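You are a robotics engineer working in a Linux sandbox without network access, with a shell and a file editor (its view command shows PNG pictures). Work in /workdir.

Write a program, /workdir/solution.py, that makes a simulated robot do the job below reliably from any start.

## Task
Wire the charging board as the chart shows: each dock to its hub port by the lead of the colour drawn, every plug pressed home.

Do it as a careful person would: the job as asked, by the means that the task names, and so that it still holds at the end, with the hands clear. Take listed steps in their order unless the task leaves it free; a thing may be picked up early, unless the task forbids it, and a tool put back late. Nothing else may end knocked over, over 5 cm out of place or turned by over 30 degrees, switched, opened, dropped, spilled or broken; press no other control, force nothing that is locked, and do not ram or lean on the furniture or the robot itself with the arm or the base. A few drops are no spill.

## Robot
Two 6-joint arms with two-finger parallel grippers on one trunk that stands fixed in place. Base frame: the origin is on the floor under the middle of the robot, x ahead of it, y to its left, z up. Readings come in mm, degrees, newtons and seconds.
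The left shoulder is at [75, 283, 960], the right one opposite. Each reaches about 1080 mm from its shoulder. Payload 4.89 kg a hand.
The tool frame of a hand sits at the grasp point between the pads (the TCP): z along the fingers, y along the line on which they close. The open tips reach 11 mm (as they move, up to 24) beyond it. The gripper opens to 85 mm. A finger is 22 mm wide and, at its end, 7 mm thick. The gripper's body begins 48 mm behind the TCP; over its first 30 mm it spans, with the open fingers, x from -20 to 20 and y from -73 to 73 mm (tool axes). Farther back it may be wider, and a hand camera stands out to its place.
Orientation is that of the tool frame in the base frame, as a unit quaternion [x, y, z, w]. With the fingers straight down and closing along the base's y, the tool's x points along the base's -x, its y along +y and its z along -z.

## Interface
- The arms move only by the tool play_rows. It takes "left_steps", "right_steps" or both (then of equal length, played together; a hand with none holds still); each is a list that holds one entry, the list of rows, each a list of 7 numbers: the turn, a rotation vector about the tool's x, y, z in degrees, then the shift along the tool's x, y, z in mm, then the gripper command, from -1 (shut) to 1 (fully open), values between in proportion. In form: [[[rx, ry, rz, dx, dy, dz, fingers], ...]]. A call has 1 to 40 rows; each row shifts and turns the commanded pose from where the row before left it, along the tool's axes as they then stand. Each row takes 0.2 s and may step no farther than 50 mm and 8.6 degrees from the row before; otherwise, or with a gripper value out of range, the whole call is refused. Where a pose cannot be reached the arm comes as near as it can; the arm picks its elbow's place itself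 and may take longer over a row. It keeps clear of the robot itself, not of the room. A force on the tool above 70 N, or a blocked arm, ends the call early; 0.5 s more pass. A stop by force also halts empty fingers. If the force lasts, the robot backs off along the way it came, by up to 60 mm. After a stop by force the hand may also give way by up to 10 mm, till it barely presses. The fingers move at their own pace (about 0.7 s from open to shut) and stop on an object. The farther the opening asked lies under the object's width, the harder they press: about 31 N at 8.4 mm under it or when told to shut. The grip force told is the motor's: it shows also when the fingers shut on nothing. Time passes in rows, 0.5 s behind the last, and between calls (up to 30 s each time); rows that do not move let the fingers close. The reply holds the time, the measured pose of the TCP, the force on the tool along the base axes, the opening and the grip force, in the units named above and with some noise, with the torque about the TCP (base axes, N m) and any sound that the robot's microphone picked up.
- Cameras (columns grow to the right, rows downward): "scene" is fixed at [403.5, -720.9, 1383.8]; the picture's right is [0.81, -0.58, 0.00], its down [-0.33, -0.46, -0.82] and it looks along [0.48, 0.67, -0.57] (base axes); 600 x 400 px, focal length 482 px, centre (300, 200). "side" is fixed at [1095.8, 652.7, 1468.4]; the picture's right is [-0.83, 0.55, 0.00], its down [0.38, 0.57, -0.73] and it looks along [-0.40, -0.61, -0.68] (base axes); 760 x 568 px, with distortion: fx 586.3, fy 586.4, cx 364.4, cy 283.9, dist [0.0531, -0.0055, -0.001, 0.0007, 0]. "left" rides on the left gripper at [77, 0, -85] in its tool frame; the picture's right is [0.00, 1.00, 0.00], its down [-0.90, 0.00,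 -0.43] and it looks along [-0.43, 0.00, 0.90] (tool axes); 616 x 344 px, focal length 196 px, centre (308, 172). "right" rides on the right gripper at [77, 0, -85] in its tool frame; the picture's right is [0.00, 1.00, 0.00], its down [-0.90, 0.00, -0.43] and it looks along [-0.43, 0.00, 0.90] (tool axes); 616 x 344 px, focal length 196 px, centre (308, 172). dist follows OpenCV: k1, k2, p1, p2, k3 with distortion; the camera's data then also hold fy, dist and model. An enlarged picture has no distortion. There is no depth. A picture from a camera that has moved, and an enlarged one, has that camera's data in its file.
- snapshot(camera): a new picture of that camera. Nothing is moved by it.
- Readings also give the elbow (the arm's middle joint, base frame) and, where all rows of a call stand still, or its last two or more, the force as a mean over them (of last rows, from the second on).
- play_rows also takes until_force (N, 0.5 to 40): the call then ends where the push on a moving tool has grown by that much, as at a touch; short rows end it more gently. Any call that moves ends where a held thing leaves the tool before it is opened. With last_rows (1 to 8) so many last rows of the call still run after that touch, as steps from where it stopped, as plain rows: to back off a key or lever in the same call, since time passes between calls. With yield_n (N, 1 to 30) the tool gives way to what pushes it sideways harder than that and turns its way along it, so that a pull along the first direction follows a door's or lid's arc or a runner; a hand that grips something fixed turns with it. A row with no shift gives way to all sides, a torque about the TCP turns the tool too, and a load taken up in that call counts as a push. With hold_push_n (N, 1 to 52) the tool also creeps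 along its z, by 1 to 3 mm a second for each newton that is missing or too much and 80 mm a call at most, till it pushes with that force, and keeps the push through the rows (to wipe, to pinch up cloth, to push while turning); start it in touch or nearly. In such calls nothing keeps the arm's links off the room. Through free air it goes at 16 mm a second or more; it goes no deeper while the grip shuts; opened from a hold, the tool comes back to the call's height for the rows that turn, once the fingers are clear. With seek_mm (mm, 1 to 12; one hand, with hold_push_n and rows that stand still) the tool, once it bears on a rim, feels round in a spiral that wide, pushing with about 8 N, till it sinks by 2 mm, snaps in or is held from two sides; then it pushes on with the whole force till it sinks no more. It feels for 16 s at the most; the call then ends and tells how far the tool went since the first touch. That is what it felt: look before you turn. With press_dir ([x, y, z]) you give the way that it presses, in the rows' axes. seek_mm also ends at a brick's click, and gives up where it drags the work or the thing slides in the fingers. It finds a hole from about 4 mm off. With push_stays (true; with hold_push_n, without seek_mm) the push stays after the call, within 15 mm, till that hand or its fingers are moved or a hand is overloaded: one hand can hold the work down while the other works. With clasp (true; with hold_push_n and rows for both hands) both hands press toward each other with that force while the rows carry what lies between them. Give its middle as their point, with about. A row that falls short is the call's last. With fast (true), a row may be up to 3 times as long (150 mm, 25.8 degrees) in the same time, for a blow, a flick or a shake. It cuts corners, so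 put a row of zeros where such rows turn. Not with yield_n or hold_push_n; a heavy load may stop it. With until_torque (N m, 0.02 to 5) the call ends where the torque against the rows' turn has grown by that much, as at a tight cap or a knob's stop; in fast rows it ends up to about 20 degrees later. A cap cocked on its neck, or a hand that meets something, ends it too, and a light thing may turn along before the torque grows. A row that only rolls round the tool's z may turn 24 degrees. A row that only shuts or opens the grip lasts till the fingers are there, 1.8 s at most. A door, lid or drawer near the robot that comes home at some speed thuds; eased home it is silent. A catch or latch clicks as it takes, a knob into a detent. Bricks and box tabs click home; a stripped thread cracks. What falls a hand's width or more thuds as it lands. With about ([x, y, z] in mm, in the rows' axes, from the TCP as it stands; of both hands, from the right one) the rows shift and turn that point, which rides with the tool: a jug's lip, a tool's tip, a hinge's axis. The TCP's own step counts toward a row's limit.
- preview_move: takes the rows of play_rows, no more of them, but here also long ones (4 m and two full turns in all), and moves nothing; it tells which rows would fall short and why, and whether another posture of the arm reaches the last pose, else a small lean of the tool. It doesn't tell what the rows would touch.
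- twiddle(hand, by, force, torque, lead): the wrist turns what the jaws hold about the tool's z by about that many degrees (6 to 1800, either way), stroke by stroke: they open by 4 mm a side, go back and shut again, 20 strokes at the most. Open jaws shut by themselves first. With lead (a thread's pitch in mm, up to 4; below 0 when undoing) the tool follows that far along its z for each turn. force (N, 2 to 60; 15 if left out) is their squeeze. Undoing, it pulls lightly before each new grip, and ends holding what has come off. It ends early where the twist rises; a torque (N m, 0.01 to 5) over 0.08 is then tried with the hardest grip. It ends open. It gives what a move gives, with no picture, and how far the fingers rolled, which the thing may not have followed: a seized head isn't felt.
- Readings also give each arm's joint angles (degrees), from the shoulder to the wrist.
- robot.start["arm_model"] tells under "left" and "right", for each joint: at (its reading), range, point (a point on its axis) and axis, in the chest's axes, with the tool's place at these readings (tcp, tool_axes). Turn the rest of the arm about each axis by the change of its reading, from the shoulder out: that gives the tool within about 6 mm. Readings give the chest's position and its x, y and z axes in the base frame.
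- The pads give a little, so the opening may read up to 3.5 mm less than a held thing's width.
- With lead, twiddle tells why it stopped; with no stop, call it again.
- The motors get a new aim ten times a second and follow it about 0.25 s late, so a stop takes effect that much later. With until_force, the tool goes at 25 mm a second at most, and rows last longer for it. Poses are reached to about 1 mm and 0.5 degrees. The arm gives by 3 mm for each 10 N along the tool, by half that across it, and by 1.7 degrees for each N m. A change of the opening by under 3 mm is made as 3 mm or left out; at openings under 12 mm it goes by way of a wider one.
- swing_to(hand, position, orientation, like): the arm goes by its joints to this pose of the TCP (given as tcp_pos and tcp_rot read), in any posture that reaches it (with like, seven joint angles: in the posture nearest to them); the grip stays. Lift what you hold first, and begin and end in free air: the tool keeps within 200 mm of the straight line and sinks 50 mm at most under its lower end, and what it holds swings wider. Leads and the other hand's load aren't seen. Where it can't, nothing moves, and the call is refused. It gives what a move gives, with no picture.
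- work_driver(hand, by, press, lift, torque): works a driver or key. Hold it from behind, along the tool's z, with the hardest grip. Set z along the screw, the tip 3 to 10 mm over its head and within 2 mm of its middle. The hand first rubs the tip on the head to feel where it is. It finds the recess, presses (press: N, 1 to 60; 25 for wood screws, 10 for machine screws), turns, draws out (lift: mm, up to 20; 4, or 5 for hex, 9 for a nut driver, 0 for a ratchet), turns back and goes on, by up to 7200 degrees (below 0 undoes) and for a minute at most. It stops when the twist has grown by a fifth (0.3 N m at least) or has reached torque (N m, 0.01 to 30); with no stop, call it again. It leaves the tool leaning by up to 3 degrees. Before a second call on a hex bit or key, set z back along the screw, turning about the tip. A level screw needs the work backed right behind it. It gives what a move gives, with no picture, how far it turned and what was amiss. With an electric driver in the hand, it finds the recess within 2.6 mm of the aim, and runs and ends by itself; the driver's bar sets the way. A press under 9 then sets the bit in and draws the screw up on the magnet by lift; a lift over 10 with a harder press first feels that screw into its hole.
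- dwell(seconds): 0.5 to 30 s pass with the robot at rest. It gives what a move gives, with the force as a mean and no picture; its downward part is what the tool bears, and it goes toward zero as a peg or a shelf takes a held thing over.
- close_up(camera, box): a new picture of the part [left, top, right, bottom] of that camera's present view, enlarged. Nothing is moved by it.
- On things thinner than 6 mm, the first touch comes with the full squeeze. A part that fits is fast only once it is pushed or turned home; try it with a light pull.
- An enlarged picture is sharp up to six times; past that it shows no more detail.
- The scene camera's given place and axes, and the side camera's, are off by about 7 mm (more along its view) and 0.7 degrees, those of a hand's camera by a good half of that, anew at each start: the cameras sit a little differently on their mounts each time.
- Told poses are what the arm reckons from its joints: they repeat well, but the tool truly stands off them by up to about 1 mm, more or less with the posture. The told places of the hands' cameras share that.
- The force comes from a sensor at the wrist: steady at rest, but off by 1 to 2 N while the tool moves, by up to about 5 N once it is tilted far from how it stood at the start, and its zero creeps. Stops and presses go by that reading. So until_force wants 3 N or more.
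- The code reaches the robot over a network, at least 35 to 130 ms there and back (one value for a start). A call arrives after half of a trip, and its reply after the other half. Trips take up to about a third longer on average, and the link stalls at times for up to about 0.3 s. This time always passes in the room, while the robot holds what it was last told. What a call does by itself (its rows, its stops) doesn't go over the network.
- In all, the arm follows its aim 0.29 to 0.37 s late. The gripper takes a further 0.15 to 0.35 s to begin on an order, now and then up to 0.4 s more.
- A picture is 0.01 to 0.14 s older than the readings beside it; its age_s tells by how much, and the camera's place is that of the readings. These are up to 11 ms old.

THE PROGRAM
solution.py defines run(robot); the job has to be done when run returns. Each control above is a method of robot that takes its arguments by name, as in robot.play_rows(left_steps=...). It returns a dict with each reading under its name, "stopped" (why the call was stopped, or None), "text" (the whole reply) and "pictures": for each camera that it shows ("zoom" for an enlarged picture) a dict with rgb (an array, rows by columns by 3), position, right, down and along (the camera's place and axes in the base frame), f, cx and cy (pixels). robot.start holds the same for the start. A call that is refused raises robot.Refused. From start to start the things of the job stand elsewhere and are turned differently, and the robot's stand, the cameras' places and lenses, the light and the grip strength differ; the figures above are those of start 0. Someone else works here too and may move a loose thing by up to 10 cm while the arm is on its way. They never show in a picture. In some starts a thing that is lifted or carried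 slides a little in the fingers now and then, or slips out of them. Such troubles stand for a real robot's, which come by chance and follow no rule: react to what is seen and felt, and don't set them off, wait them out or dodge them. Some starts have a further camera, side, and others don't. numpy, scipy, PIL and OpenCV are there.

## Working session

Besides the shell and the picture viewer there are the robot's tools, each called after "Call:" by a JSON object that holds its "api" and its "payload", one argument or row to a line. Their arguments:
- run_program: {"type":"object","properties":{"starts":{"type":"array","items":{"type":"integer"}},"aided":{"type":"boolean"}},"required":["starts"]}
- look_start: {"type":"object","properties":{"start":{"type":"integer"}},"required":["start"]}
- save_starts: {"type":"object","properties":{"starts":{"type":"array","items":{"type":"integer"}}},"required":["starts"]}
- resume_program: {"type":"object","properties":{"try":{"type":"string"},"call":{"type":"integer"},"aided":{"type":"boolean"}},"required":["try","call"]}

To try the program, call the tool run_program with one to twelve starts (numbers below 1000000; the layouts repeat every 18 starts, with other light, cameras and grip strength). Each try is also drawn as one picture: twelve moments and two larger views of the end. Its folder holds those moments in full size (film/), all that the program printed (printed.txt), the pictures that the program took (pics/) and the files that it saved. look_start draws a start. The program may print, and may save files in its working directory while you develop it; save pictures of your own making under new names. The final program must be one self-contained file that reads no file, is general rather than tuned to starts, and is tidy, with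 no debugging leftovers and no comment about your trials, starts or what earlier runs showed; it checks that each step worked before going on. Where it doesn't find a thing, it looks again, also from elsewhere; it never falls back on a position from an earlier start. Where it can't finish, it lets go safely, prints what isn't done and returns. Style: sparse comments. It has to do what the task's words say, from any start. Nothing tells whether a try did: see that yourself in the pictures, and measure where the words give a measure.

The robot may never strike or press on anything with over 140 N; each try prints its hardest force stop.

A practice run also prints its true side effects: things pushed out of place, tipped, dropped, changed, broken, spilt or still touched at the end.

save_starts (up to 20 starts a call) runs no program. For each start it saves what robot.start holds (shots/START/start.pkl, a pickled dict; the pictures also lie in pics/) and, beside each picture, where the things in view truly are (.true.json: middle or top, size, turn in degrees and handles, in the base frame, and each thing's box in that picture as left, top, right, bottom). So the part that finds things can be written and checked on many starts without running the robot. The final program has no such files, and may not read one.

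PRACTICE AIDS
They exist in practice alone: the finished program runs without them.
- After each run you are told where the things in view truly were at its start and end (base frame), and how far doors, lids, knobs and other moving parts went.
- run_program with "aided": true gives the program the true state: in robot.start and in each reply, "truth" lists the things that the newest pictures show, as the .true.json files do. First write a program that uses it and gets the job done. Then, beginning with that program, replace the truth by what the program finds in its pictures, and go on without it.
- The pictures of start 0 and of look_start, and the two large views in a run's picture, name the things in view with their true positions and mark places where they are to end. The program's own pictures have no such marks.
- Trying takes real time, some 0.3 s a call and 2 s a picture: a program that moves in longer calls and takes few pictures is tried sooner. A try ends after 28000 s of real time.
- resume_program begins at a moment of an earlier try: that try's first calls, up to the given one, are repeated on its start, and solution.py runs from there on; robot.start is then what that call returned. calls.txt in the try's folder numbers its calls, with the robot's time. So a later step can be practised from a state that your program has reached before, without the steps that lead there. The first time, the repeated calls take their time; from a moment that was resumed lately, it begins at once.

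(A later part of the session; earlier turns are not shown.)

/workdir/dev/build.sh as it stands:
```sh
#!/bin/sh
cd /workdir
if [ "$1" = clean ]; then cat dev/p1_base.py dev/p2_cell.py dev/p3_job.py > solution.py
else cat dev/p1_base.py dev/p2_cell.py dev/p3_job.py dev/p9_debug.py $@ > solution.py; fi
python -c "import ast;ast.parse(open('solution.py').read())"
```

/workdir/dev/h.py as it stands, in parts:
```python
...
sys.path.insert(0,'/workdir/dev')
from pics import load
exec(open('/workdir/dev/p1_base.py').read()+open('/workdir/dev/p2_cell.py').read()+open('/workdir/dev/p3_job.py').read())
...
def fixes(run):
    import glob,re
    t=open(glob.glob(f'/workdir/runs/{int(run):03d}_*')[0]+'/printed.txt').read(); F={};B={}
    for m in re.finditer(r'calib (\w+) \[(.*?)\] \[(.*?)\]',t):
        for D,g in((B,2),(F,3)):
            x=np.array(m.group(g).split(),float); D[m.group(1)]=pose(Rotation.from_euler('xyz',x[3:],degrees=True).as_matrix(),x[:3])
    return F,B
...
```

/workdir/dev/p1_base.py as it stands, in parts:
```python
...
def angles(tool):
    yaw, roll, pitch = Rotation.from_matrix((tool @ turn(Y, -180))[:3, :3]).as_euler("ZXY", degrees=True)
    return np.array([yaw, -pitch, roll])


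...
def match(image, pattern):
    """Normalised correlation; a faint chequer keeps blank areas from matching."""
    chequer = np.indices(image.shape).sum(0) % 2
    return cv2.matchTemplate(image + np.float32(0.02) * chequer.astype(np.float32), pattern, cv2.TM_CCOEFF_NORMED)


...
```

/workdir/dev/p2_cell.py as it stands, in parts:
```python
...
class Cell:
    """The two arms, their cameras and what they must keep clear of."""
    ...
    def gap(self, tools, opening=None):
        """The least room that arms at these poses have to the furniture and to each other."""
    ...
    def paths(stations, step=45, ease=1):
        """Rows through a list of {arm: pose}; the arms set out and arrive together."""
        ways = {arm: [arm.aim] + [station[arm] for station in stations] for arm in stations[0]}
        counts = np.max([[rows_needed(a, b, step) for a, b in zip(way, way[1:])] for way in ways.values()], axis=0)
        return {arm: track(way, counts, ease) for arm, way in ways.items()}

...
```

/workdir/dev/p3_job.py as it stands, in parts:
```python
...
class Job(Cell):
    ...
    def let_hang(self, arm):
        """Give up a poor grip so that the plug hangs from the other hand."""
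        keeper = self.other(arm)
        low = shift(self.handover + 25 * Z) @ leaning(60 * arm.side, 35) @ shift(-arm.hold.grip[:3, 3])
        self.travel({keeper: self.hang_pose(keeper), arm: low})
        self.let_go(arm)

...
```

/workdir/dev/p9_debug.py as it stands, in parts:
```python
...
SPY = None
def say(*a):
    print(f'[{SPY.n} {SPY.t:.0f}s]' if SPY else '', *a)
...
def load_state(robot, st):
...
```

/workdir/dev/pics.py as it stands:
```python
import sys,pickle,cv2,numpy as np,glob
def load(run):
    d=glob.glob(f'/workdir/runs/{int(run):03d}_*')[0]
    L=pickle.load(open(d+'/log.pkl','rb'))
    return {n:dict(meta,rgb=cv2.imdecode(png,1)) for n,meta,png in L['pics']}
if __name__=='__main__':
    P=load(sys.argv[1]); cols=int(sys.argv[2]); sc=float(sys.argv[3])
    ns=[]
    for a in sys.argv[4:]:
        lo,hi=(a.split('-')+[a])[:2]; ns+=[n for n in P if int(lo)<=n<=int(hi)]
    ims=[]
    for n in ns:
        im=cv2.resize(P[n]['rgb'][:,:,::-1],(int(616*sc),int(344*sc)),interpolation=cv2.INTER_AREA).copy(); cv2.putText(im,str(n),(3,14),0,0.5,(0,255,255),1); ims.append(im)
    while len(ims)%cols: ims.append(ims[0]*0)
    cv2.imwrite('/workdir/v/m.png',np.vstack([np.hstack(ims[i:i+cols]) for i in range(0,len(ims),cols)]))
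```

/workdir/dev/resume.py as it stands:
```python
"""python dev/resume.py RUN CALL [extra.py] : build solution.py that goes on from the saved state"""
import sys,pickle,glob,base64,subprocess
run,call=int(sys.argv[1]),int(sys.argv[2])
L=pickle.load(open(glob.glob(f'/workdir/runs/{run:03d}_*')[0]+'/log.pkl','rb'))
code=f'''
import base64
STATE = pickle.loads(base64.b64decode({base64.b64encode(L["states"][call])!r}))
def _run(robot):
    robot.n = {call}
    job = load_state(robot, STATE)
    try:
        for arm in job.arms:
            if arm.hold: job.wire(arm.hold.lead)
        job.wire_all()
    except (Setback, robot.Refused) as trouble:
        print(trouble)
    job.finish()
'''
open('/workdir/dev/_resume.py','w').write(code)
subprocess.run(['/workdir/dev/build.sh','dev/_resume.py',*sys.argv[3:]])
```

```bash
cd /workdir && sed -i 's/d=glob.glob(f.\/workdir\/runs\/{int(run):03d}_\*.)\[0\]/d=folder(run)/' dev/pics.py && python - <<'E'
p='/workdir/dev/pics.py'; s=open(p).read()
s=s.replace("def load(run):","def folder(run):\n    a,_,b=str(run).partition('_')\n    return glob.glob(f'/workdir/runs/{int(a):03d}_'+('start'+b if b else '*'))[0]\ndef load(run):")
open(p,'w').write(s)
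p='/workdir/dev/h.py'; s=open(p).read()
s=s.replace("from pics import load","from pics import load,folder").replace("glob.glob(f'/workdir/runs/{int(run):03d}_*')[0]","folder(run)")
open(p,'w').write(s)
p='/workdir/dev/resume.py'; s=open(p).read()
s=s.replace("run,call=int(sys.argv[1]),int(sys.argv[2])","from pics import folder\nrun,call=sys.argv[1],int(sys.argv[2])").replace("glob.glob(f'/workdir/runs/{run:03d}_*')[0]","folder(run)")
open(p,'w').write(s)
E
cat > dev/log.py <<'E'
import sys,re
from pics import folder
lo,hi=int(sys.argv[2]),int(sys.argv[3]); w=int(sys.argv[4]) if len(sys.argv)>4 else 190
for l in open(folder(sys.argv[1])+'/printed.txt'):
    m=re.match(r'\[(\d+) ',l)
    if m and lo<=int(m.group(1))<=hi: print(re.sub(r' +',' ',l.rstrip().replace('array','').replace('.0,',',').replace('.0]',']'))[:w])
E
python dev/log.py 17_2 33 44; echo; python dev/log.py 17_2 190 345
```

```text
[33 66s] fit 1 red 17 moved [ 0.28 0.05 -0. 0. -0.03 -0.08] score 0.89
[33 66s] right open 16.8 32.8 grip [-5.48 -0.05 24.71] slant 35.1 front 8.9 fit True
[33 66s] == take_hanging right red
[38 78s] find_plugs [(13, ([706.52, -4.36, 933. ]), -170, ([-1. , -0.04]), 0.9)] [(17, [700, 65, 1236], 0, 89), (13, [707, -4, 933], -167, 2)]
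[40 80s] fit 1 red 13 moved [ 0.01 0.07 0.55 -0.83 -0.18 0.42] score 0.98
[43 83s] fit 1 red 13 moved [ 0. 0.02 0.31 0. -0.04 0. ] score 0.38
[43 83s] left open 12.8 32.8 grip [ 5.46 0. 20.77] slant 35.3 front 5.8 fit False
[43 83s] == let_hang left red

[192 330s] socket [ 0. -84. 0.] off [ 0.72 -0.03 0. ] score 0.94
[193 330s] socket [ 0. -84. 0.] off [-0.09 0.7 0. ] score 0.61
[193 330s] fit 2 blue 17 moved [-0.5 -0.41 -0.26 -0.02 -0.25 0.21] score 0.88 [714.02 -41.89 819.4 ] tilt 1.2 [(17, [714, -43, 819], 90, 0), (13, [815, 40, 796], -91, 0)]
[193 330s] right open 16.8 32.3 grip [-6.06 0.38 24.81] slant 35.8 front 9.3 fit True
[196 334s] push 11 True nudge [ 0.29 -0.33 -0. ] tool [694.7 -43.6 817.5] err [ 0. -0.19 0. ] F [0, 1, -1.1] tip [ 0.09 -0.34 -4.32]
[197 336s] ~ heard: snap
[197 336s] push 22 True nudge 0 tool [694.8 -43.3 812.1] err [0.1 0.11 0. ] F [0.3, 0.9, 1.9] tip [ 0.83 -0.07 -9.38]
[199 339s] == pick_up orange
[200 345s] ~ heard: pop
[204 348s] find_plugs [(11, ([892.7 , 276.98, 745.62]), 5, ([-0.01, 0.07]), 0.9), (17, ([850.6 , 273.47, 745.74]), 4, ([ 0.01, -0.07]), 0.85)] [(17, [851, 274, 744], -175, 90), (11, [893, 27
[206 353s] fit 1 orange 17 moved [-0.31 0.28 -0.01 -0.01 0. 0.22] score 0.98
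[208 356s] push 4 True nudge [ 0.01 -0.03 0. ] tool [849.3 290.8 763.1] err [-0.19 0.15 0. ] F [1, -0.8, -1.9]
[210 358s] fit 1 orange 17 moved [-0.06 -0.12 -0. -0.01 0. 0.18] score 0.65
[210 358s] left open 17.2 33.1 grip [-5.84 0.12 24.47] slant 34.9 front 9.2 fit True
[210 358s] == take_hanging left orange
[215 370s] find_plugs [(11, ([709.54, -8.41, 933.87]), -26, ([-1. , 0.06]), 0.93)] [(17, [702, -66, 1236], -179, 89), (11, [709, -9, 933], -14, 4)]
[217 373s] fit 1 orange 11 moved [-0.01 -0.75 -1.92 -2.08 0.08 0.37] score 0.88
[220 376s] fit 1 orange 11 moved [ 0.01 0.02 1.21 -0. -0.03 0.06] score 0.89
[220 376s] right open 11.1 33.1 grip [ 6.56 -0.02 18.21] slant 35.1 front 7.3 fit True
[220 376s] == plug_in right orange
[223 384s] socket [101. -80. 0.] off [1.44 0.3 0. ] score 0.98
[224 384s] socket [101. -80. 0.] off [-3.99 3.3 0. ] score 0.17
[224 384s] fit 2 orange 11 moved [ 0.86 -0.1 -0.18 0. 0.99 -0.08] score 0.68 [816.03 -37.75 820.71] tilt 1.4 [(17, [786, 123, 912], 11, 15), (11, [815, -38, 821], -87, 1)]
[224 384s] right open 11.1 32.7 grip [ 6.91 0.08 19.02] slant 34.1 front 6.4 fit True
[227 389s] push 11 True nudge [ 0.34 0.33 -0. ] tool [810.9 -39.3 819.6] err [1.99 1.2 0. ] F [-0.3, 0.9, 0.9] tip [ 1.55 -0.31 -5.14]
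[228 391s] ~ heard: snap
[228 391s] push 22 True nudge 0 tool [810.8 -39.3 815.2] err [1.89 1.2 0. ] F [0, 0.3, 3] tip [ 1.45 -0.3 -9.54]
[230 394s] == plug_in left orange
[233 399s] socket [0. 0. 0.] off [-0.2 -0.14 0. ] score 0.93
[234 399s] socket [0. 0. 0.] off [-0.01 0.64 0. ] score 0.64
[234 399s] fit 2 orange 17 moved [ 0.39 -0.08 1.06 -0. 0.33 0.06] score 0.79 [713.77 38.58 818.82] tilt 0.5 [(17, [714, 39, 818], 91, 1), (11, [815, -40, 796], -88, 1)]
[234 399s] left open 17.2 33.1 grip [-4.75 0.21 24.19] slant 34.5 front 8.8 fit True
[237 403s] push 11 True nudge [ 0.19 -0.49 0. ] tool [696.3 39.3 818.8] err [ 1.14 -0.46 0. ] F [-0.5, -0.3, -3.3] tip [ 0.2 0.28 -4.07]
[238 406s] ~ heard: snap
[238 406s] push 22 True nudge 0 tool [696.2 39.2 813.6] err [ 1.04 -0.56 0. ] F [0.5, -0.7, -0.4] tip [ 0.41 -0.06 -9.12]
[240 408s] == inspect
[242 412s] fit 1 red 17 moved [-0.15 -0.02 0. 0.11 -0.19 0.52] score 0.86
[242 412s] fit 1 orange 17 moved [-0.18 0.32 0. 0.2 -0.25 0.18] score 0.80
[242 412s] fit 1 green 17 moved [ 0. 0. 0. -0. 0. 0.] score 0.25
[242 412s] fit 1 purple 17 moved [-0.11 0.21 0.01 0.08 -0.13 -0.11] score 0.92
[244 414s] fit 1 red 13 moved [-0.49 -0.09 0. 0. -0.06 0.34] score 0.55
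[244 414s] fit 1 green 11 moved [-1.68 -0.29 -0.01 -0.12 -0.08 0.39] score 0.27
[246 418s] fit 1 orange 11 moved [-0.48 -0.23 -0. 0.3 0.02 0.28] score 0.80
[246 418s] fit 1 blue 13 moved [-0.21 0.26 -0.01 -0.02 0.07 0.32] score 0.66
[246 418s] fit 1 purple 13 moved [ 0.23 -0.25 -0.01 -0.01 -0.12 0.03] score 0.63
[248 421s] fit 1 blue 17 moved [-0.37 -0.24 0. 0.34 -0.41 0. ] score 0.94
[250 425s] fit 1 green 17 moved [ 0. 0. 0. -0. 0. 0.] score 0.25
[252 427s] fit 1 green 11 moved [-1.08 -1.14 0.04 -0.18 0.3 0.88] score 0.57
[254 430s] fit 1 green 17 moved [ 0. 0. 0. -0. 0. 0.] score 0.25
[256 432s] fit 1 green 17 moved [ 0. 0. 0. -0. 0. 0.] score 0.25
[256 432s] inspected [('red', 'home', 'home'), ('orange', 'home', 'home'), ('green', 'started', 'started'), ('blue', 'home', 'home'), ('purple', 'home', 'home')]
[256 432s] == press_again green
[258 436s] fit 1 green 17 moved [ 0. 0. 0. -0. 0. 0.] score 0.25
[258 436s] !! setback the green plug is not in its socket
[258 436s] == press_again green
[260 439s] fit 1 green 11 moved [-1.07 0.16 -0. 0.21 -0.08 -1.08] score 0.97
[263 442s] fit 1 green 11 moved [-0.18 0.01 -0.27 -0. 0.23 0.06] score 0.97
[263 442s] left open 11.1 32.4 grip [ 4.88 -0.01 18.78] slant 34.9 front 7.8 fit True
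[264 444s] push 22 True nudge 0 tool [808.1 119.6 815.2] err [0.9 0.17 0. ] F [1.3, -0.5, 1.4] tip [ 0.45 0.28 -8.57]
[265 446s] push 28 True nudge 0 tool [808.1 119.6 815.2] err [0.9 0.17 0. ] F [-1, -1.9, 1.7] tip [ 0.38 0.27 -8.59]
[266 446s] fit 1 green 11 moved [-0.63 -0.22 -0. 0.08 0.03 0.12] score 0.85
[268 449s] == unplug green
[270 451s] fit 1 green 11 moved [-0.51 -0.06 -0. 0.22 -0.02 -0.06] score 0.97
[273 454s] fit 1 green 11 moved [-0.06 0.12 -0.12 -0.01 0.09 -0.03] score 0.75
[273 454s] left open 11.1 32.7 grip [ 3.88 -0.12 18.45] slant 34.8 front 8.6 fit True
[274 455s] ~ heard: pop
[275 455s] fit 1 green 11 moved [-0.09 0. -0.02 0. 0.14 0. ] score 0.80
[275 455s] left open 11.1 33.0 grip [ 3.81 -0.13 18.38] slant 34.7 front 8.7 fit True
[275 455s] == take_hanging left green
[280 468s] find_plugs [] [(17, [732, -74, 930], -21, 20), (11, [702, -66, 1232], 1, 92)]
[280 468s] !! setback the loose green plug is not in sight
[280 468s] == take_hanging left green
[285 478s] find_plugs [(17, ([697.09, -76.98, 927.69]), 170, ([-0.93, -0.06]), 0.61)] [(17, [680, -69, 928], -8, 20), (11, [701, -66, 1232], 1, 92)]
[287 481s] fit 1 green 17 moved [ 0. 0. 0. -0. 0. 0.] score 0.22
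[287 481s] !! setback the green plug is not where it was
[287 481s] == take_hanging left green
[292 491s] find_plugs [] [(17, [750, -48, 928], -20, 19), (11, [702, -66, 1232], 1, 92)]
[292 491s] !! setback the loose green plug is not in sight
[292 491s] == take_hanging left green
[297 502s] find_plugs [] [(17, [731, -68, 928], -20, 20), (11, [702, -66, 1232], 1, 92)]
[297 502s] !! setback the loose green plug is not in sight
[297 502s] == take_hanging left green
[302 511s] find_plugs [] [(17, [682, -65, 926], -8, 20), (11, [701, -66, 1232], 0, 92)]
[302 511s] !! setback the loose green plug is not in sight
[302 511s] == lay_down left green
[306 522s] == inspect
[308 526s] fit 1 red 17 moved [-0.47 0.21 -0. -0.08 -0.39 0.31] score 0.87
[308 526s] fit 1 orange 17 moved [-0.54 0.61 0. -0.23 -0.27 0.19] score 0.87
[308 526s] fit 1 purple 17 moved [-0.36 0.4 0.01 0.05 -0.23 -0.35] score 0.86
[310 528s] fit 1 red 13 moved [ 0.26 -0.05 0. -0.01 -0.32 -0.06] score 0.94
[312 532s] fit 1 orange 11 moved [-0.44 -0.17 -0. 0.08 -0.13 0.23] score 0.79
[312 532s] fit 1 blue 13 moved [-0.16 0.23 -0.01 -0.03 0.08 0.21] score 0.69
[312 532s] fit 1 purple 13 moved [ 0.19 -0.29 -0.01 -0.02 -0.07 -0.07] score 0.68
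[314 534s] fit 1 blue 17 moved [-0.25 -0.18 0. 0.28 -0.33 0.15] score 0.94
[314 534s] inspected [('red', 'home', 'home'), ('orange', 'home', 'home'), ('green', 'loose', 'loose'), ('blue', 'home', 'home'), ('purple', 'home', 'home')]
[314 534s] == pick_up green
[322 544s] find_plugs [(11, ([778.81, 405.21, 746.62]), -164, ([ 0.13, -0.06]), 0.75)] [(17, [758, 491, 745], 143, 95), (11, [779, 406, 746], 16, 97)]
[324 550s] fit 1 green 11 moved [ 1.33 4.14 0.01 -0.12 -0. 2.47] score 0.41
[324 550s] !! setback the green plug is not where it was
[324 550s] == pick_up green
[329 558s] find_plugs [(11, ([770.17, 403.38, 748.21]), -149, ([ 0.05, -0.39]), 0.88)] [(17, [754, 493, 750], 145, 101), (11, [770, 404, 748], 30, 94)]
[331 563s] fit 1 green 11 moved [-0.35 0.16 0. -0. 0.01 0.44] score 0.69
[333 566s] push 4 True nudge [-0.31 -2.09 -0. ] tool [779.2 387.7 771.8] err [-0.14 1.66 0. ] F [-0.9, 0, 2]
[334 567s] !! setback the fingers have met something
[334 567s] == pick_up green
[339 574s] find_plugs [(11, ([765.28, 402.26, 748.24]), -132, ([0.05, 0.37]), 0.79)] [(17, [754, 493, 749], 146, 100), (11, [765, 402, 748], 45, 92)]
[341 579s] fit 1 green 11 moved [-0.29 0.09 0. 0. -0.01 0.49] score 0.65
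[343 582s] push 4 False nudge [ 0.3 -1.92 -0. ] tool [777.9 390.2 764.5] err [-0.27 1.58 0.43] F [-0.2, 0.4, 2.6]
[345 583s] fit 1 green 11 moved [-0.37 0.08 -0. -0. -0.01 -0.14] score 0.79
[345 583s] left open 10.1 32.4 grip [-2.16 -0.08 23.23] slant 41.8 front 9.3 fit True
[345 583s] == take_hanging left green
```

```bash
cd /workdir && python dev/log.py 17_3 255 320 170; python dev/pics.py 17_2 4 0.55 43 201 242 244 252 278 280 283 285 287 322 324
```

```text
[255 453s] push 11 True nudge [0.06 0.01 0. ] tool [706.2 39.5 818.9] err [-0.63 -1.36 0. ] F [0.8, -1.3, -0.8] tip [-0.38 -0.31 -4.54]
[256 455s] ~ heard: snap
[256 455s] push 22 True nudge 0 tool [706.3 39.4 813.9] err [-0.53 -1.46 0. ] F [0.8, -0.8, -0.3] tip [-0.13 -0.58 -9.51]
[258 458s] == inspect
[260 462s] fit 1 red 17 moved [ 0.49 -0.05 0. -0.27 -0.37 0.21] score 0.84
[260 462s] fit 1 orange 17 moved [ 0.44 0.4 0.01 0.5 -0.46 0.08] score 0.83
[260 462s] fit 1 green 17 moved [-2.22 -0.99 0.02 -0.43 -0. 0.1 ] score 0.37
[260 462s] fit 1 purple 17 moved [ 0.35 -0.03 0. 0.18 -0.43 0.14] score 0.89
[262 464s] fit 1 red 13 moved [ 0.06 0.15 -0. -0.14 -0.15 -0.24] score 0.81
[262 464s] fit 1 green 11 moved [-0.11 -0.65 -0.01 0.41 -0.31 1.48] score 0.58
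[264 468s] fit 1 orange 11 moved [ 0.37 -0.2 0. 0.23 -0.12 -0.67] score 0.61
[264 468s] fit 1 blue 13 moved [ 0.31 -0.01 -0. 0.1 0.19 0.4 ] score 0.53
[264 468s] fit 1 purple 13 moved [ 0.75 -0.19 -0.01 0.05 -0.43 0.19] score 0.70
[266 470s] fit 1 blue 17 moved [ 0.43 -0.28 0. -0.06 -0.36 0.21] score 0.86
[268 474s] fit 1 green 17 moved [-2.78 -0.85 0.03 -0.59 0.07 0.51] score 0.45
[270 477s] fit 1 green 17 moved [-2.22 -0.63 -0.03 -0.32 0.29 -0.5 ] score 0.14
[272 479s] fit 1 green 17 moved [-2.69 -0.7 -0.01 -0.53 -0.1 -0.27] score 0.27
[272 479s] inspected [('red', 'home', 'home'), ('orange', 'home', 'home'), ('green', 'started', 'home'), ('blue', 'home', 'home'), ('purple', 'home', 'home')]
[272 479s] == press_again green
[274 483s] fit 1 green 17 moved [-1.85 -0.68 -0. 0.12 0.01 -0.41] score 0.21
[274 483s] !! setback the green plug is not in its socket
[274 483s] == unplug green
[276 485s] fit 1 green 11 moved [ 0.02 -0.72 0. -0.31 0.09 1.81] score 0.95
[279 488s] fit 1 green 11 moved [-0.1 -0.01 -0.12 0. -0.04 -0.06] score 0.49
[279 488s] left open 11.2 34.0 grip [ 2.21 0.01 18.88] slant 34.6 front 9.2 fit True
[280 490s] ~ heard: pop
[281 490s] fit 1 green 11 moved [-0.45 -0.01 -0.03 -0. -0.06 -0.01] score 0.39
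[281 490s] left open 11.2 33.9 grip [ 2.21 0.01 18.88] slant 34.6 front 9.2 fit False
[281 490s] == take_hanging left green
[282 497s] ~ heard: pop
[286 503s] find_plugs [] [(17, [651, -25, 936], -35, 18), (11, [702, -66, 1235], 1, 89)]
[286 503s] !! setback the loose green plug is not in sight
[286 503s] == take_hanging left green
[291 513s] find_plugs [(17, ([658.87, -30.42, 935.71]), -21, ([-0.96, -0.06]), 0.81)] [(17, [658, -33, 935], -34, 18), (11, [702, -66, 1235], 1, 89)]
[293 516s] fit 1 green 17 moved [ 0.04 -0.03 1.13 1.89 -0.09 -0.04] score 0.87
[296 520s] fit 1 green 17 moved [-0.02 0. -0.95 0. 0.55 -0. ] score 0.47
[296 520s] right open 18.0 33.7 grip [ 2.18 -0. 19.14] slant 42.2 front 9.5 fit True
[296 520s] == let_hang left green
[297 523s] STOP stopped in row 14 (left hand): the force on the tool passed its limit at 86 N (the readings are from after the stop); the commanded pose is now the measur
[297 523s] !! setback the arm was stopped
[297 523s] == let_hang left green
[298 525s] STOP stopped in row 6 (left hand): the force on the tool passed its limit at 86 N (the readings are from after the stop); the commanded pose is now the measure
[298 525s] !! setback the arm was stopped
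[298 525s] == let_hang left green
[298 525s] !! setback no free way for the arms
[298 525s] == let_hang left green
[298 525s] !! setback no free way for the arms
[298 525s] == let_hang right green
[298 525s] !! setback no free way for the arms
[299 528s] ~ right hand out of reach, approached as far as the arm can: row 1 (row 1: the arm can't take that pose from this posture; short by 0.0 mm and 3.0 degrees)
[299 528s] == lay_down left green
[299 528s] !! setback no free way for the arms
[300 530s] == inspect
[301 533s] ~ heard: thud, thud
[302 533s] fit 1 red 17 moved [-0.22 -0.07 0. -0.3 -0.64 -0.13] score 0.85
[302 533s] fit 1 orange 17 moved [-0.14 0.19 0. -0.08 -0.35 -0.26] score 0.85
[302 533s] fit 1 purple 17 moved [-0.19 -0.22 -0. -0.01 -0.35 -0.42] score 0.87
[304 535s] fit 1 red 13 moved [ 0.11 0.22 0. -0.28 -0.29 -0.25] score 0.91
[306 539s] fit 1 orange 11 moved [-0.07 0.03 0. 0.75 -0.09 -0.75] score 0.61
[306 539s] fit 1 blue 13 moved [ 0.03 0.18 -0.01 0. 0.14 0.31] score 0.56
[306 539s] fit 1 purple 13 moved [ 0.3 -0.16 -0.01 0.05 -0.14 0.12] score 0.74
[308 541s] fit 1 blue 17 moved [-0.09 -0.41 -0. 0.38 -0.23 0.21] score 0.85
[308 541s] inspected [('red', 'home', 'home'), ('orange', 'home', 'home'), ('green', 'loose', 'loose'), ('blue', 'home', 'home'), ('purple', 'home', 'home')]
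[308 541s] == pick_up green
[313 549s] find_plugs [(11, ([633.07, -8.98, 746.36]), 70, ([ 0.03, -0.06]), 0.7)] [(17, [791, -82, 786], -86, 88), (11, [633, -10, 745], -109, 90)]
[315 557s] fit 1 green 11 moved [-0.09 -0.57 -0. -0. -0. -0.03] score 0.78
[317 560s] push 4 True nudge [-0.1 -1.08 -0. ] tool [616.5 -4.3 765.6] err [-0.01 0.56 0. ] F [0.6, 1.4, 3.2]
[319 561s] fit 1 green 11 moved [-0.02 0. 0. -0. 0. -0. ] score 0.21
[319 561s] right open 11.2 33.5 grip [-5.05 -0. 23.88] slant 34.8 front 9.3 fit False
[319 561s] == take_hanging right green
[319 561s] !! setback no free way for the arms
[319 561s] == take_hanging right green
[319 561s] !! setback no free way for the arms
[320 561s] END pics 113 cpu 40
```

View /workdir/v/m.png

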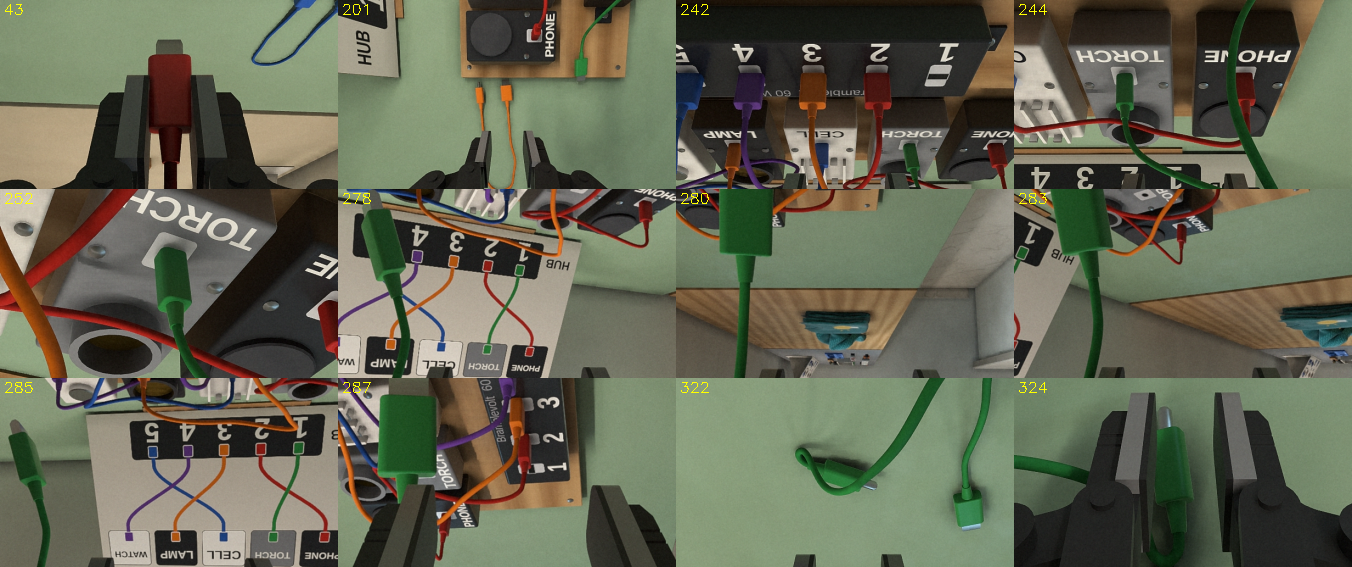

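```bash
cd /workdir && cat > dev/x3.py <<'E'
def _run(robot):
    job = load_state(robot, STATE)
    play = Cell.play
    def slow(s, paths, **k):
        n = min(map(len, paths.values()))
        for i in range(0, n, 3):
            st = play(s, {a: p[i:i+3] for a, p in paths.items()}, **k)
            for a, p in paths.items():
                if not st: a.aim = p[min(i + 2, n - 1)]
            robot.snapshot(camera='scene')
            say(i, [(a.name, a.tool[:3, 3], angles(a.tool), SPY.last[a.name + '_wrist_force']) for a in s.arms], s.gap({a: a.tool for a in s.arms}))
            if st or i > 14: break
        raise RuntimeError
    Cell.play = slow
    job.let_hang(job.arms[1])
E
python dev/resume.py 17_3 296 dev/x3.py; python - <<'E'
import sys; sys.path.insert(0,'/workdir/dev')
exec(open('/workdir/dev/h.py').read())
L=pickle.load(open(folder('17_3')+'/log.pkl','rb'))
for n in (296,297,298,319):
    st=pickle.loads(L['states'][n]); print(n,[(a[0]['name'],a[0]['tool'][:3,3],angles(a[0]['tool'])) for a in st['arms']])
E
ls runs/017_start3/pics | head -3; ls shots/3/pics
```

```text
296 [('right', array([656.5, -36.9, 953.8]), array([68.14, 26.88,  1.81])), ('left', array([ 702.4,  -49.5, 1244.8]), array([ 90.14, -55.09,   0.44]))]
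297 [('right', array([ 657.2,  -77.3, 1064.8]), array([  9.69, -11.18,  -9.23])), ('left', array([ 702.8,   59.4, 1144.3]), array([ 25.51, -17.65,  -5.97]))]
298 [('right', array([ 643.8,  -71.6, 1076.9]), array([  6.  , -21.2 , -15.63])), ('left', array([ 704.3,   70. , 1137.8]), array([ 12.26,  -9.3 , -10.  ]))]
319 [('right', array([616.3,  -4.5, 765.6]), array([160.58, -56.79,  -0.16])), ('left', array([ 480.5,  429.8, 1059.6]), array([-0.23,  0.11,  0.11]))]
000_left.json
000_left.png
000_right.json
000_left.json
000_left.png
000_left.true.json
000_right.json
000_right.png
000_right.true.json
000_scene.json
000_scene.png
000_scene.true.json
000_side.json
000_side.png
000_side.true.json
```

Call:
{"api": "resume_program", "payload": {
  "try": "017_start3",
  "call": 296,
  "aided": true
}}

```text
start 3: the program ran to its end; ended at 529 s after 13 calls; force stops 0; side effects: cb green lead a is still touched; cb green lead b is still touched; picture: runs/018_start3/film.png
truly, at the start (base frame, mm): red lead middle [601.0, -283.0, 742.0]; red plug middle [602.0, -186.0, 744.0], turned -13.0 degrees; red plug middle [643.0, -196.0, 744.0], turned -13.0 degrees; green lead middle [596.0, 408.0, 742.0]; green plug middle [635.0, 318.0, 744.0], turned -144.0 degrees; green plug middle [669.0, 342.0, 745.0], turned -144.0 degrees; blue lead middle [690.0, -281.0, 742.0]; blue plug middle [728.0, -191.0, 744.0], turned -36.0 degrees; blue plug middle [762.0, -216.0, 744.0], turned -36.0 degrees; orange lead middle [988.0, 393.0, 742.0]; orange plug middle [917.0, 326.0, 744.0], turned 145.0 degrees; orange plug middle [951.0, 302.0, 745.0], turned 145.0 degrees; purple lead middle [775.0, 376.0, 742.0]; purple plug middle [800.0, 281.0, 744.0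], turned -153.0 degrees; purple plug middle [837.0, 301.0, 744.0], turned -153.0 degrees
truly, at the end (base frame, mm): red lead middle [798.0, 107.0, 829.0]; red plug middle [714.0, 82.0, 796.0], turned 90.0 degrees; red plug middle [815.0, 200.0, 796.0], turned -90.0 degrees; green lead middle [739.0, 4.0, 1098.0]; green plug middle [678.0, -62.0, 1131.0], turned -129.0 degrees; green plug middle [697.0, 75.0, 1043.0], turned -100.0 degrees; blue lead middle [797.0, -42.0, 831.0]; blue plug middle [714.0, -44.0, 796.0], turned 90.0 degrees; blue plug middle [815.0, 40.0, 796.0], turned -90.0 degrees; orange lead middle [745.0, -16.0, 833.0]; orange plug middle [714.0, 40.0, 796.0], turned 90.0 degrees; orange plug middle [815.0, -40.0, 796.0], turned -90.0 degrees; purple lead middle [794.0, -28.0, 821.0]; purple plug middle [714.0, -2.0, 796.0], turned 90.0 degrees; purple plug middle [815.0, -120.0, 796.0], turned -90.0 degrees
[0 520s] == let_hang left green
[2 521s] 0 [('right', array([658.8, -45.3, 968.8]), array([60.43, 22.84,  1.41]), [-0.8, 1.0, 0.3]), ('left', array([ 701.6,  -33.9, 1231.6]), array([ 82.83, -50.68,   0.37]), [1.4, -0.1, -1.5])] 31.169494244991952
[4 523s] 3 [('right', array([ 663.4,  -65.9, 1003.4]), array([42.02, 13.39,  1.26]), [-0.4, 1.0, 0.3]), ('left', array([ 701.2,    3.1, 1199.6]), array([ 65.25, -40.16,   0.17]), [0.8, -0.3, 0.1])] 36.53797835629837
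[6 524s] 6 [('right', array([ 669.7,  -87.7, 1039.1]), array([22.06,  2.76,  0.98]), [0.4, 0.6, 0.2]), ('left', array([ 700.8,   42.5, 1165.6]), array([ 46.42, -28.99,   0.33]), [0.1, 0.2, -0.3])] 24.46657578412392
[8 526s] 9 [('right', array([ 674.6, -109.6, 1076.9]), array([ 2.59, -7.44,  0.74]), [-0.2, 0.4, -0.5]), ('left', array([ 700.2,   82.3, 1130.7]), array([ 27.98, -17.77,   0.04]), [0.3, -0.6, -0.4])] 74.57113233142564
[10 527s] 12 [('right', array([ 680.4, -105.6, 1113.5]), array([-17.3 , -17.53,   0.48]), [-1.1, 0.3, -0.2]), ('left', array([ 698.9,   95.5, 1096.6]), array([ 8.97, -6.56, -0.06]), [-0.1, -0.4, -0.8])] 59.85943156994031
[12 529s] 15 [('right', array([ 685.3,  -66.6, 1150.4]), array([-36.95, -27.56,   0.32]), [-0.1, -0.5, -0.4]), ('left', array([ 697.7,   74.1, 1062.6]), array([-9.77,  4.95, -0.04]), [-0.2, -0.9, -0.3])] 32.95100329248814
Traceback (most recent call last):
  File "solution.py", line 1368, in run
    _run(SPY)
    ~~~~^^^^^
  File "solution.py", line 1402, in _run
    job.let_hang(job.arms[1])
    ~~~~~~~~~~~~^^^^^^^^^^^^^
  File "solution.py", line 1292, in w
    r = f(*a, **k)
  File "solution.py", line 1058, in let_hang
    self.travel({keeper: self.hang_pose(keeper), arm: low})
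    ~~~~~~~~~~~^^^^^^^^^^^^^^^^^^^^^^^^^^^^^^^^^^^^^^^^^^^^
  File "solution.py", line 623, in travel
    if self.play(paths):
       ~~~~~~~~~^^^^^^^
  File "solution.py", line 1400, in slow
    raise RuntimeError
RuntimeError
[13 529s] END pics 7 cpu 0
```

```bash
cd /workdir && cat > dev/x3.py <<'E'
def _run(robot):
    job = load_state(robot, STATE)
    print(robot.start['text'][:900])
    try: job.let_hang(job.arms[1])
    except Setback: pass
    print(job.heard)
    robot.snapshot(camera='scene'); robot.snapshot(camera='side'); robot.snapshot(camera='left'); robot.snapshot(camera='right')
E
python dev/resume.py 17_3 296 dev/x3.py
```

```text
(no output)
```

Call:
{"api": "resume_program", "payload": {
  "try": "017_start3",
  "call": 296,
  "aided": true
}}

```text
start 3: the program ran to its end; ended at 524 s after 6 calls; force stops 1, the hardest at 73 N; side effects: cb green lead a is still touched; cb green lead b is still touched; cb green lead is still touched; picture: runs/019_start3/film.png
truly, at the start (base frame, mm): red lead middle [601.0, -283.0, 742.0]; red plug middle [602.0, -186.0, 744.0], turned -13.0 degrees; red plug middle [643.0, -196.0, 744.0], turned -13.0 degrees; green lead middle [596.0, 408.0, 742.0]; green plug middle [635.0, 318.0, 744.0], turned -144.0 degrees; green plug middle [669.0, 342.0, 745.0], turned -144.0 degrees; blue lead middle [690.0, -281.0, 742.0]; blue plug middle [728.0, -191.0, 744.0], turned -36.0 degrees; blue plug middle [762.0, -216.0, 744.0], turned -36.0 degrees; orange lead middle [988.0, 393.0, 742.0]; orange plug middle [917.0, 326.0, 744.0], turned 145.0 degrees; orange plug middle [951.0, 302.0, 745.0], turned 145.0 degrees; purple lead middle [775.0, 376.0, 742.0]; purple plug middle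 [800.0, 281.0, 744.0], turned -153.0 degrees; purple plug middle [837.0, 301.0, 744.0], turned -153.0 degrees
truly, at the end (base frame, mm): red lead middle [798.0, 107.0, 829.0]; red plug middle [714.0, 82.0, 796.0], turned 90.0 degrees; red plug middle [815.0, 200.0, 796.0], turned -90.0 degrees; green lead middle [707.0, -23.0, 1134.0]; green plug middle [660.0, -86.0, 1044.0], turned -79.0 degrees; green plug middle [695.0, 53.0, 1130.0], turned -61.0 degrees; blue lead middle [797.0, -42.0, 831.0]; blue plug middle [714.0, -44.0, 796.0], turned 90.0 degrees; blue plug middle [815.0, 40.0, 796.0], turned -90.0 degrees; orange lead middle [745.0, -16.0, 833.0]; orange plug middle [714.0, 40.0, 796.0], turned 90.0 degrees; orange plug middle [815.0, -40.0, 796.0], turned -90.0 degrees; purple lead middle [794.0, -28.0, 821.0]; purple plug middle [714.0, -2.0, 796.0], turned 90.0 degrees; purple plug middle [815.0, -120.0, 796.0], turned -90.0 degrees
3.87 times; it has an f, cx and cy of its own
[0 520s] == let_hang left green
[1 523s]    STOP stopped in row 14 (left hand): the force on the tool passed its limit at 73 N (the readings are from after the stop); the commanded pose is now the measured one
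[1 523s] !! setback the arm was stopped
time: 523.3
left_tcp_pos: [701.5, 55.9, 1147.4]
left_tcp_rot: [-0.236, 0.956, -0.082, -0.156]
left_wrist_force: [2.1, -8.1, 2.8]
left_ft_torque: [-0.01, -0.04, 0.0]
left_opening: 10.8
left_gripper_force: 33.9
left_joint angles: [13.4, 42.1, 0.0, 30.1, 60.3, 73.4, 39.4]
left_elbow: [335.9, 347.1, 1275.0]
right_tcp_pos: [660.7, -85.4, 1062.8]
right_tcp_rot: [-0.086, 0.991, -0.082, -0.068]
right_wrist_force: [-1.9, 7.0, -3.4]
right_ft_torque: [-0.91, -0.02, 0.52]
right_opening: 17.2
right_gripper_force: 34.1
right_joint angles: [20.5, 33.1, 0.0, 56.8, 79.8, 97.1, 11.2]
right_elbow: [274.9, -332.0, 1316.0]
left joints allow a turn about the tool's z of: [210.0, -130.0]
right joints allow a turn about the tool's z of: [160.0, -180.0]
chest position: [0.1, -1.2, 960.0]
chest axes: [[1.0, -0.0003, 0.0002], [0.0003, 1.0, 0.001], [-0.0002, -0.001, 1.0]]
stops so far: 1, the hardest at 73 N
stopped in row 14 (left hand): the force on the tool passed its limit at 73 N (the readings are from after the stop); the commanded pose is now the measured one
[6 523s] END pics 5 cpu 0
```

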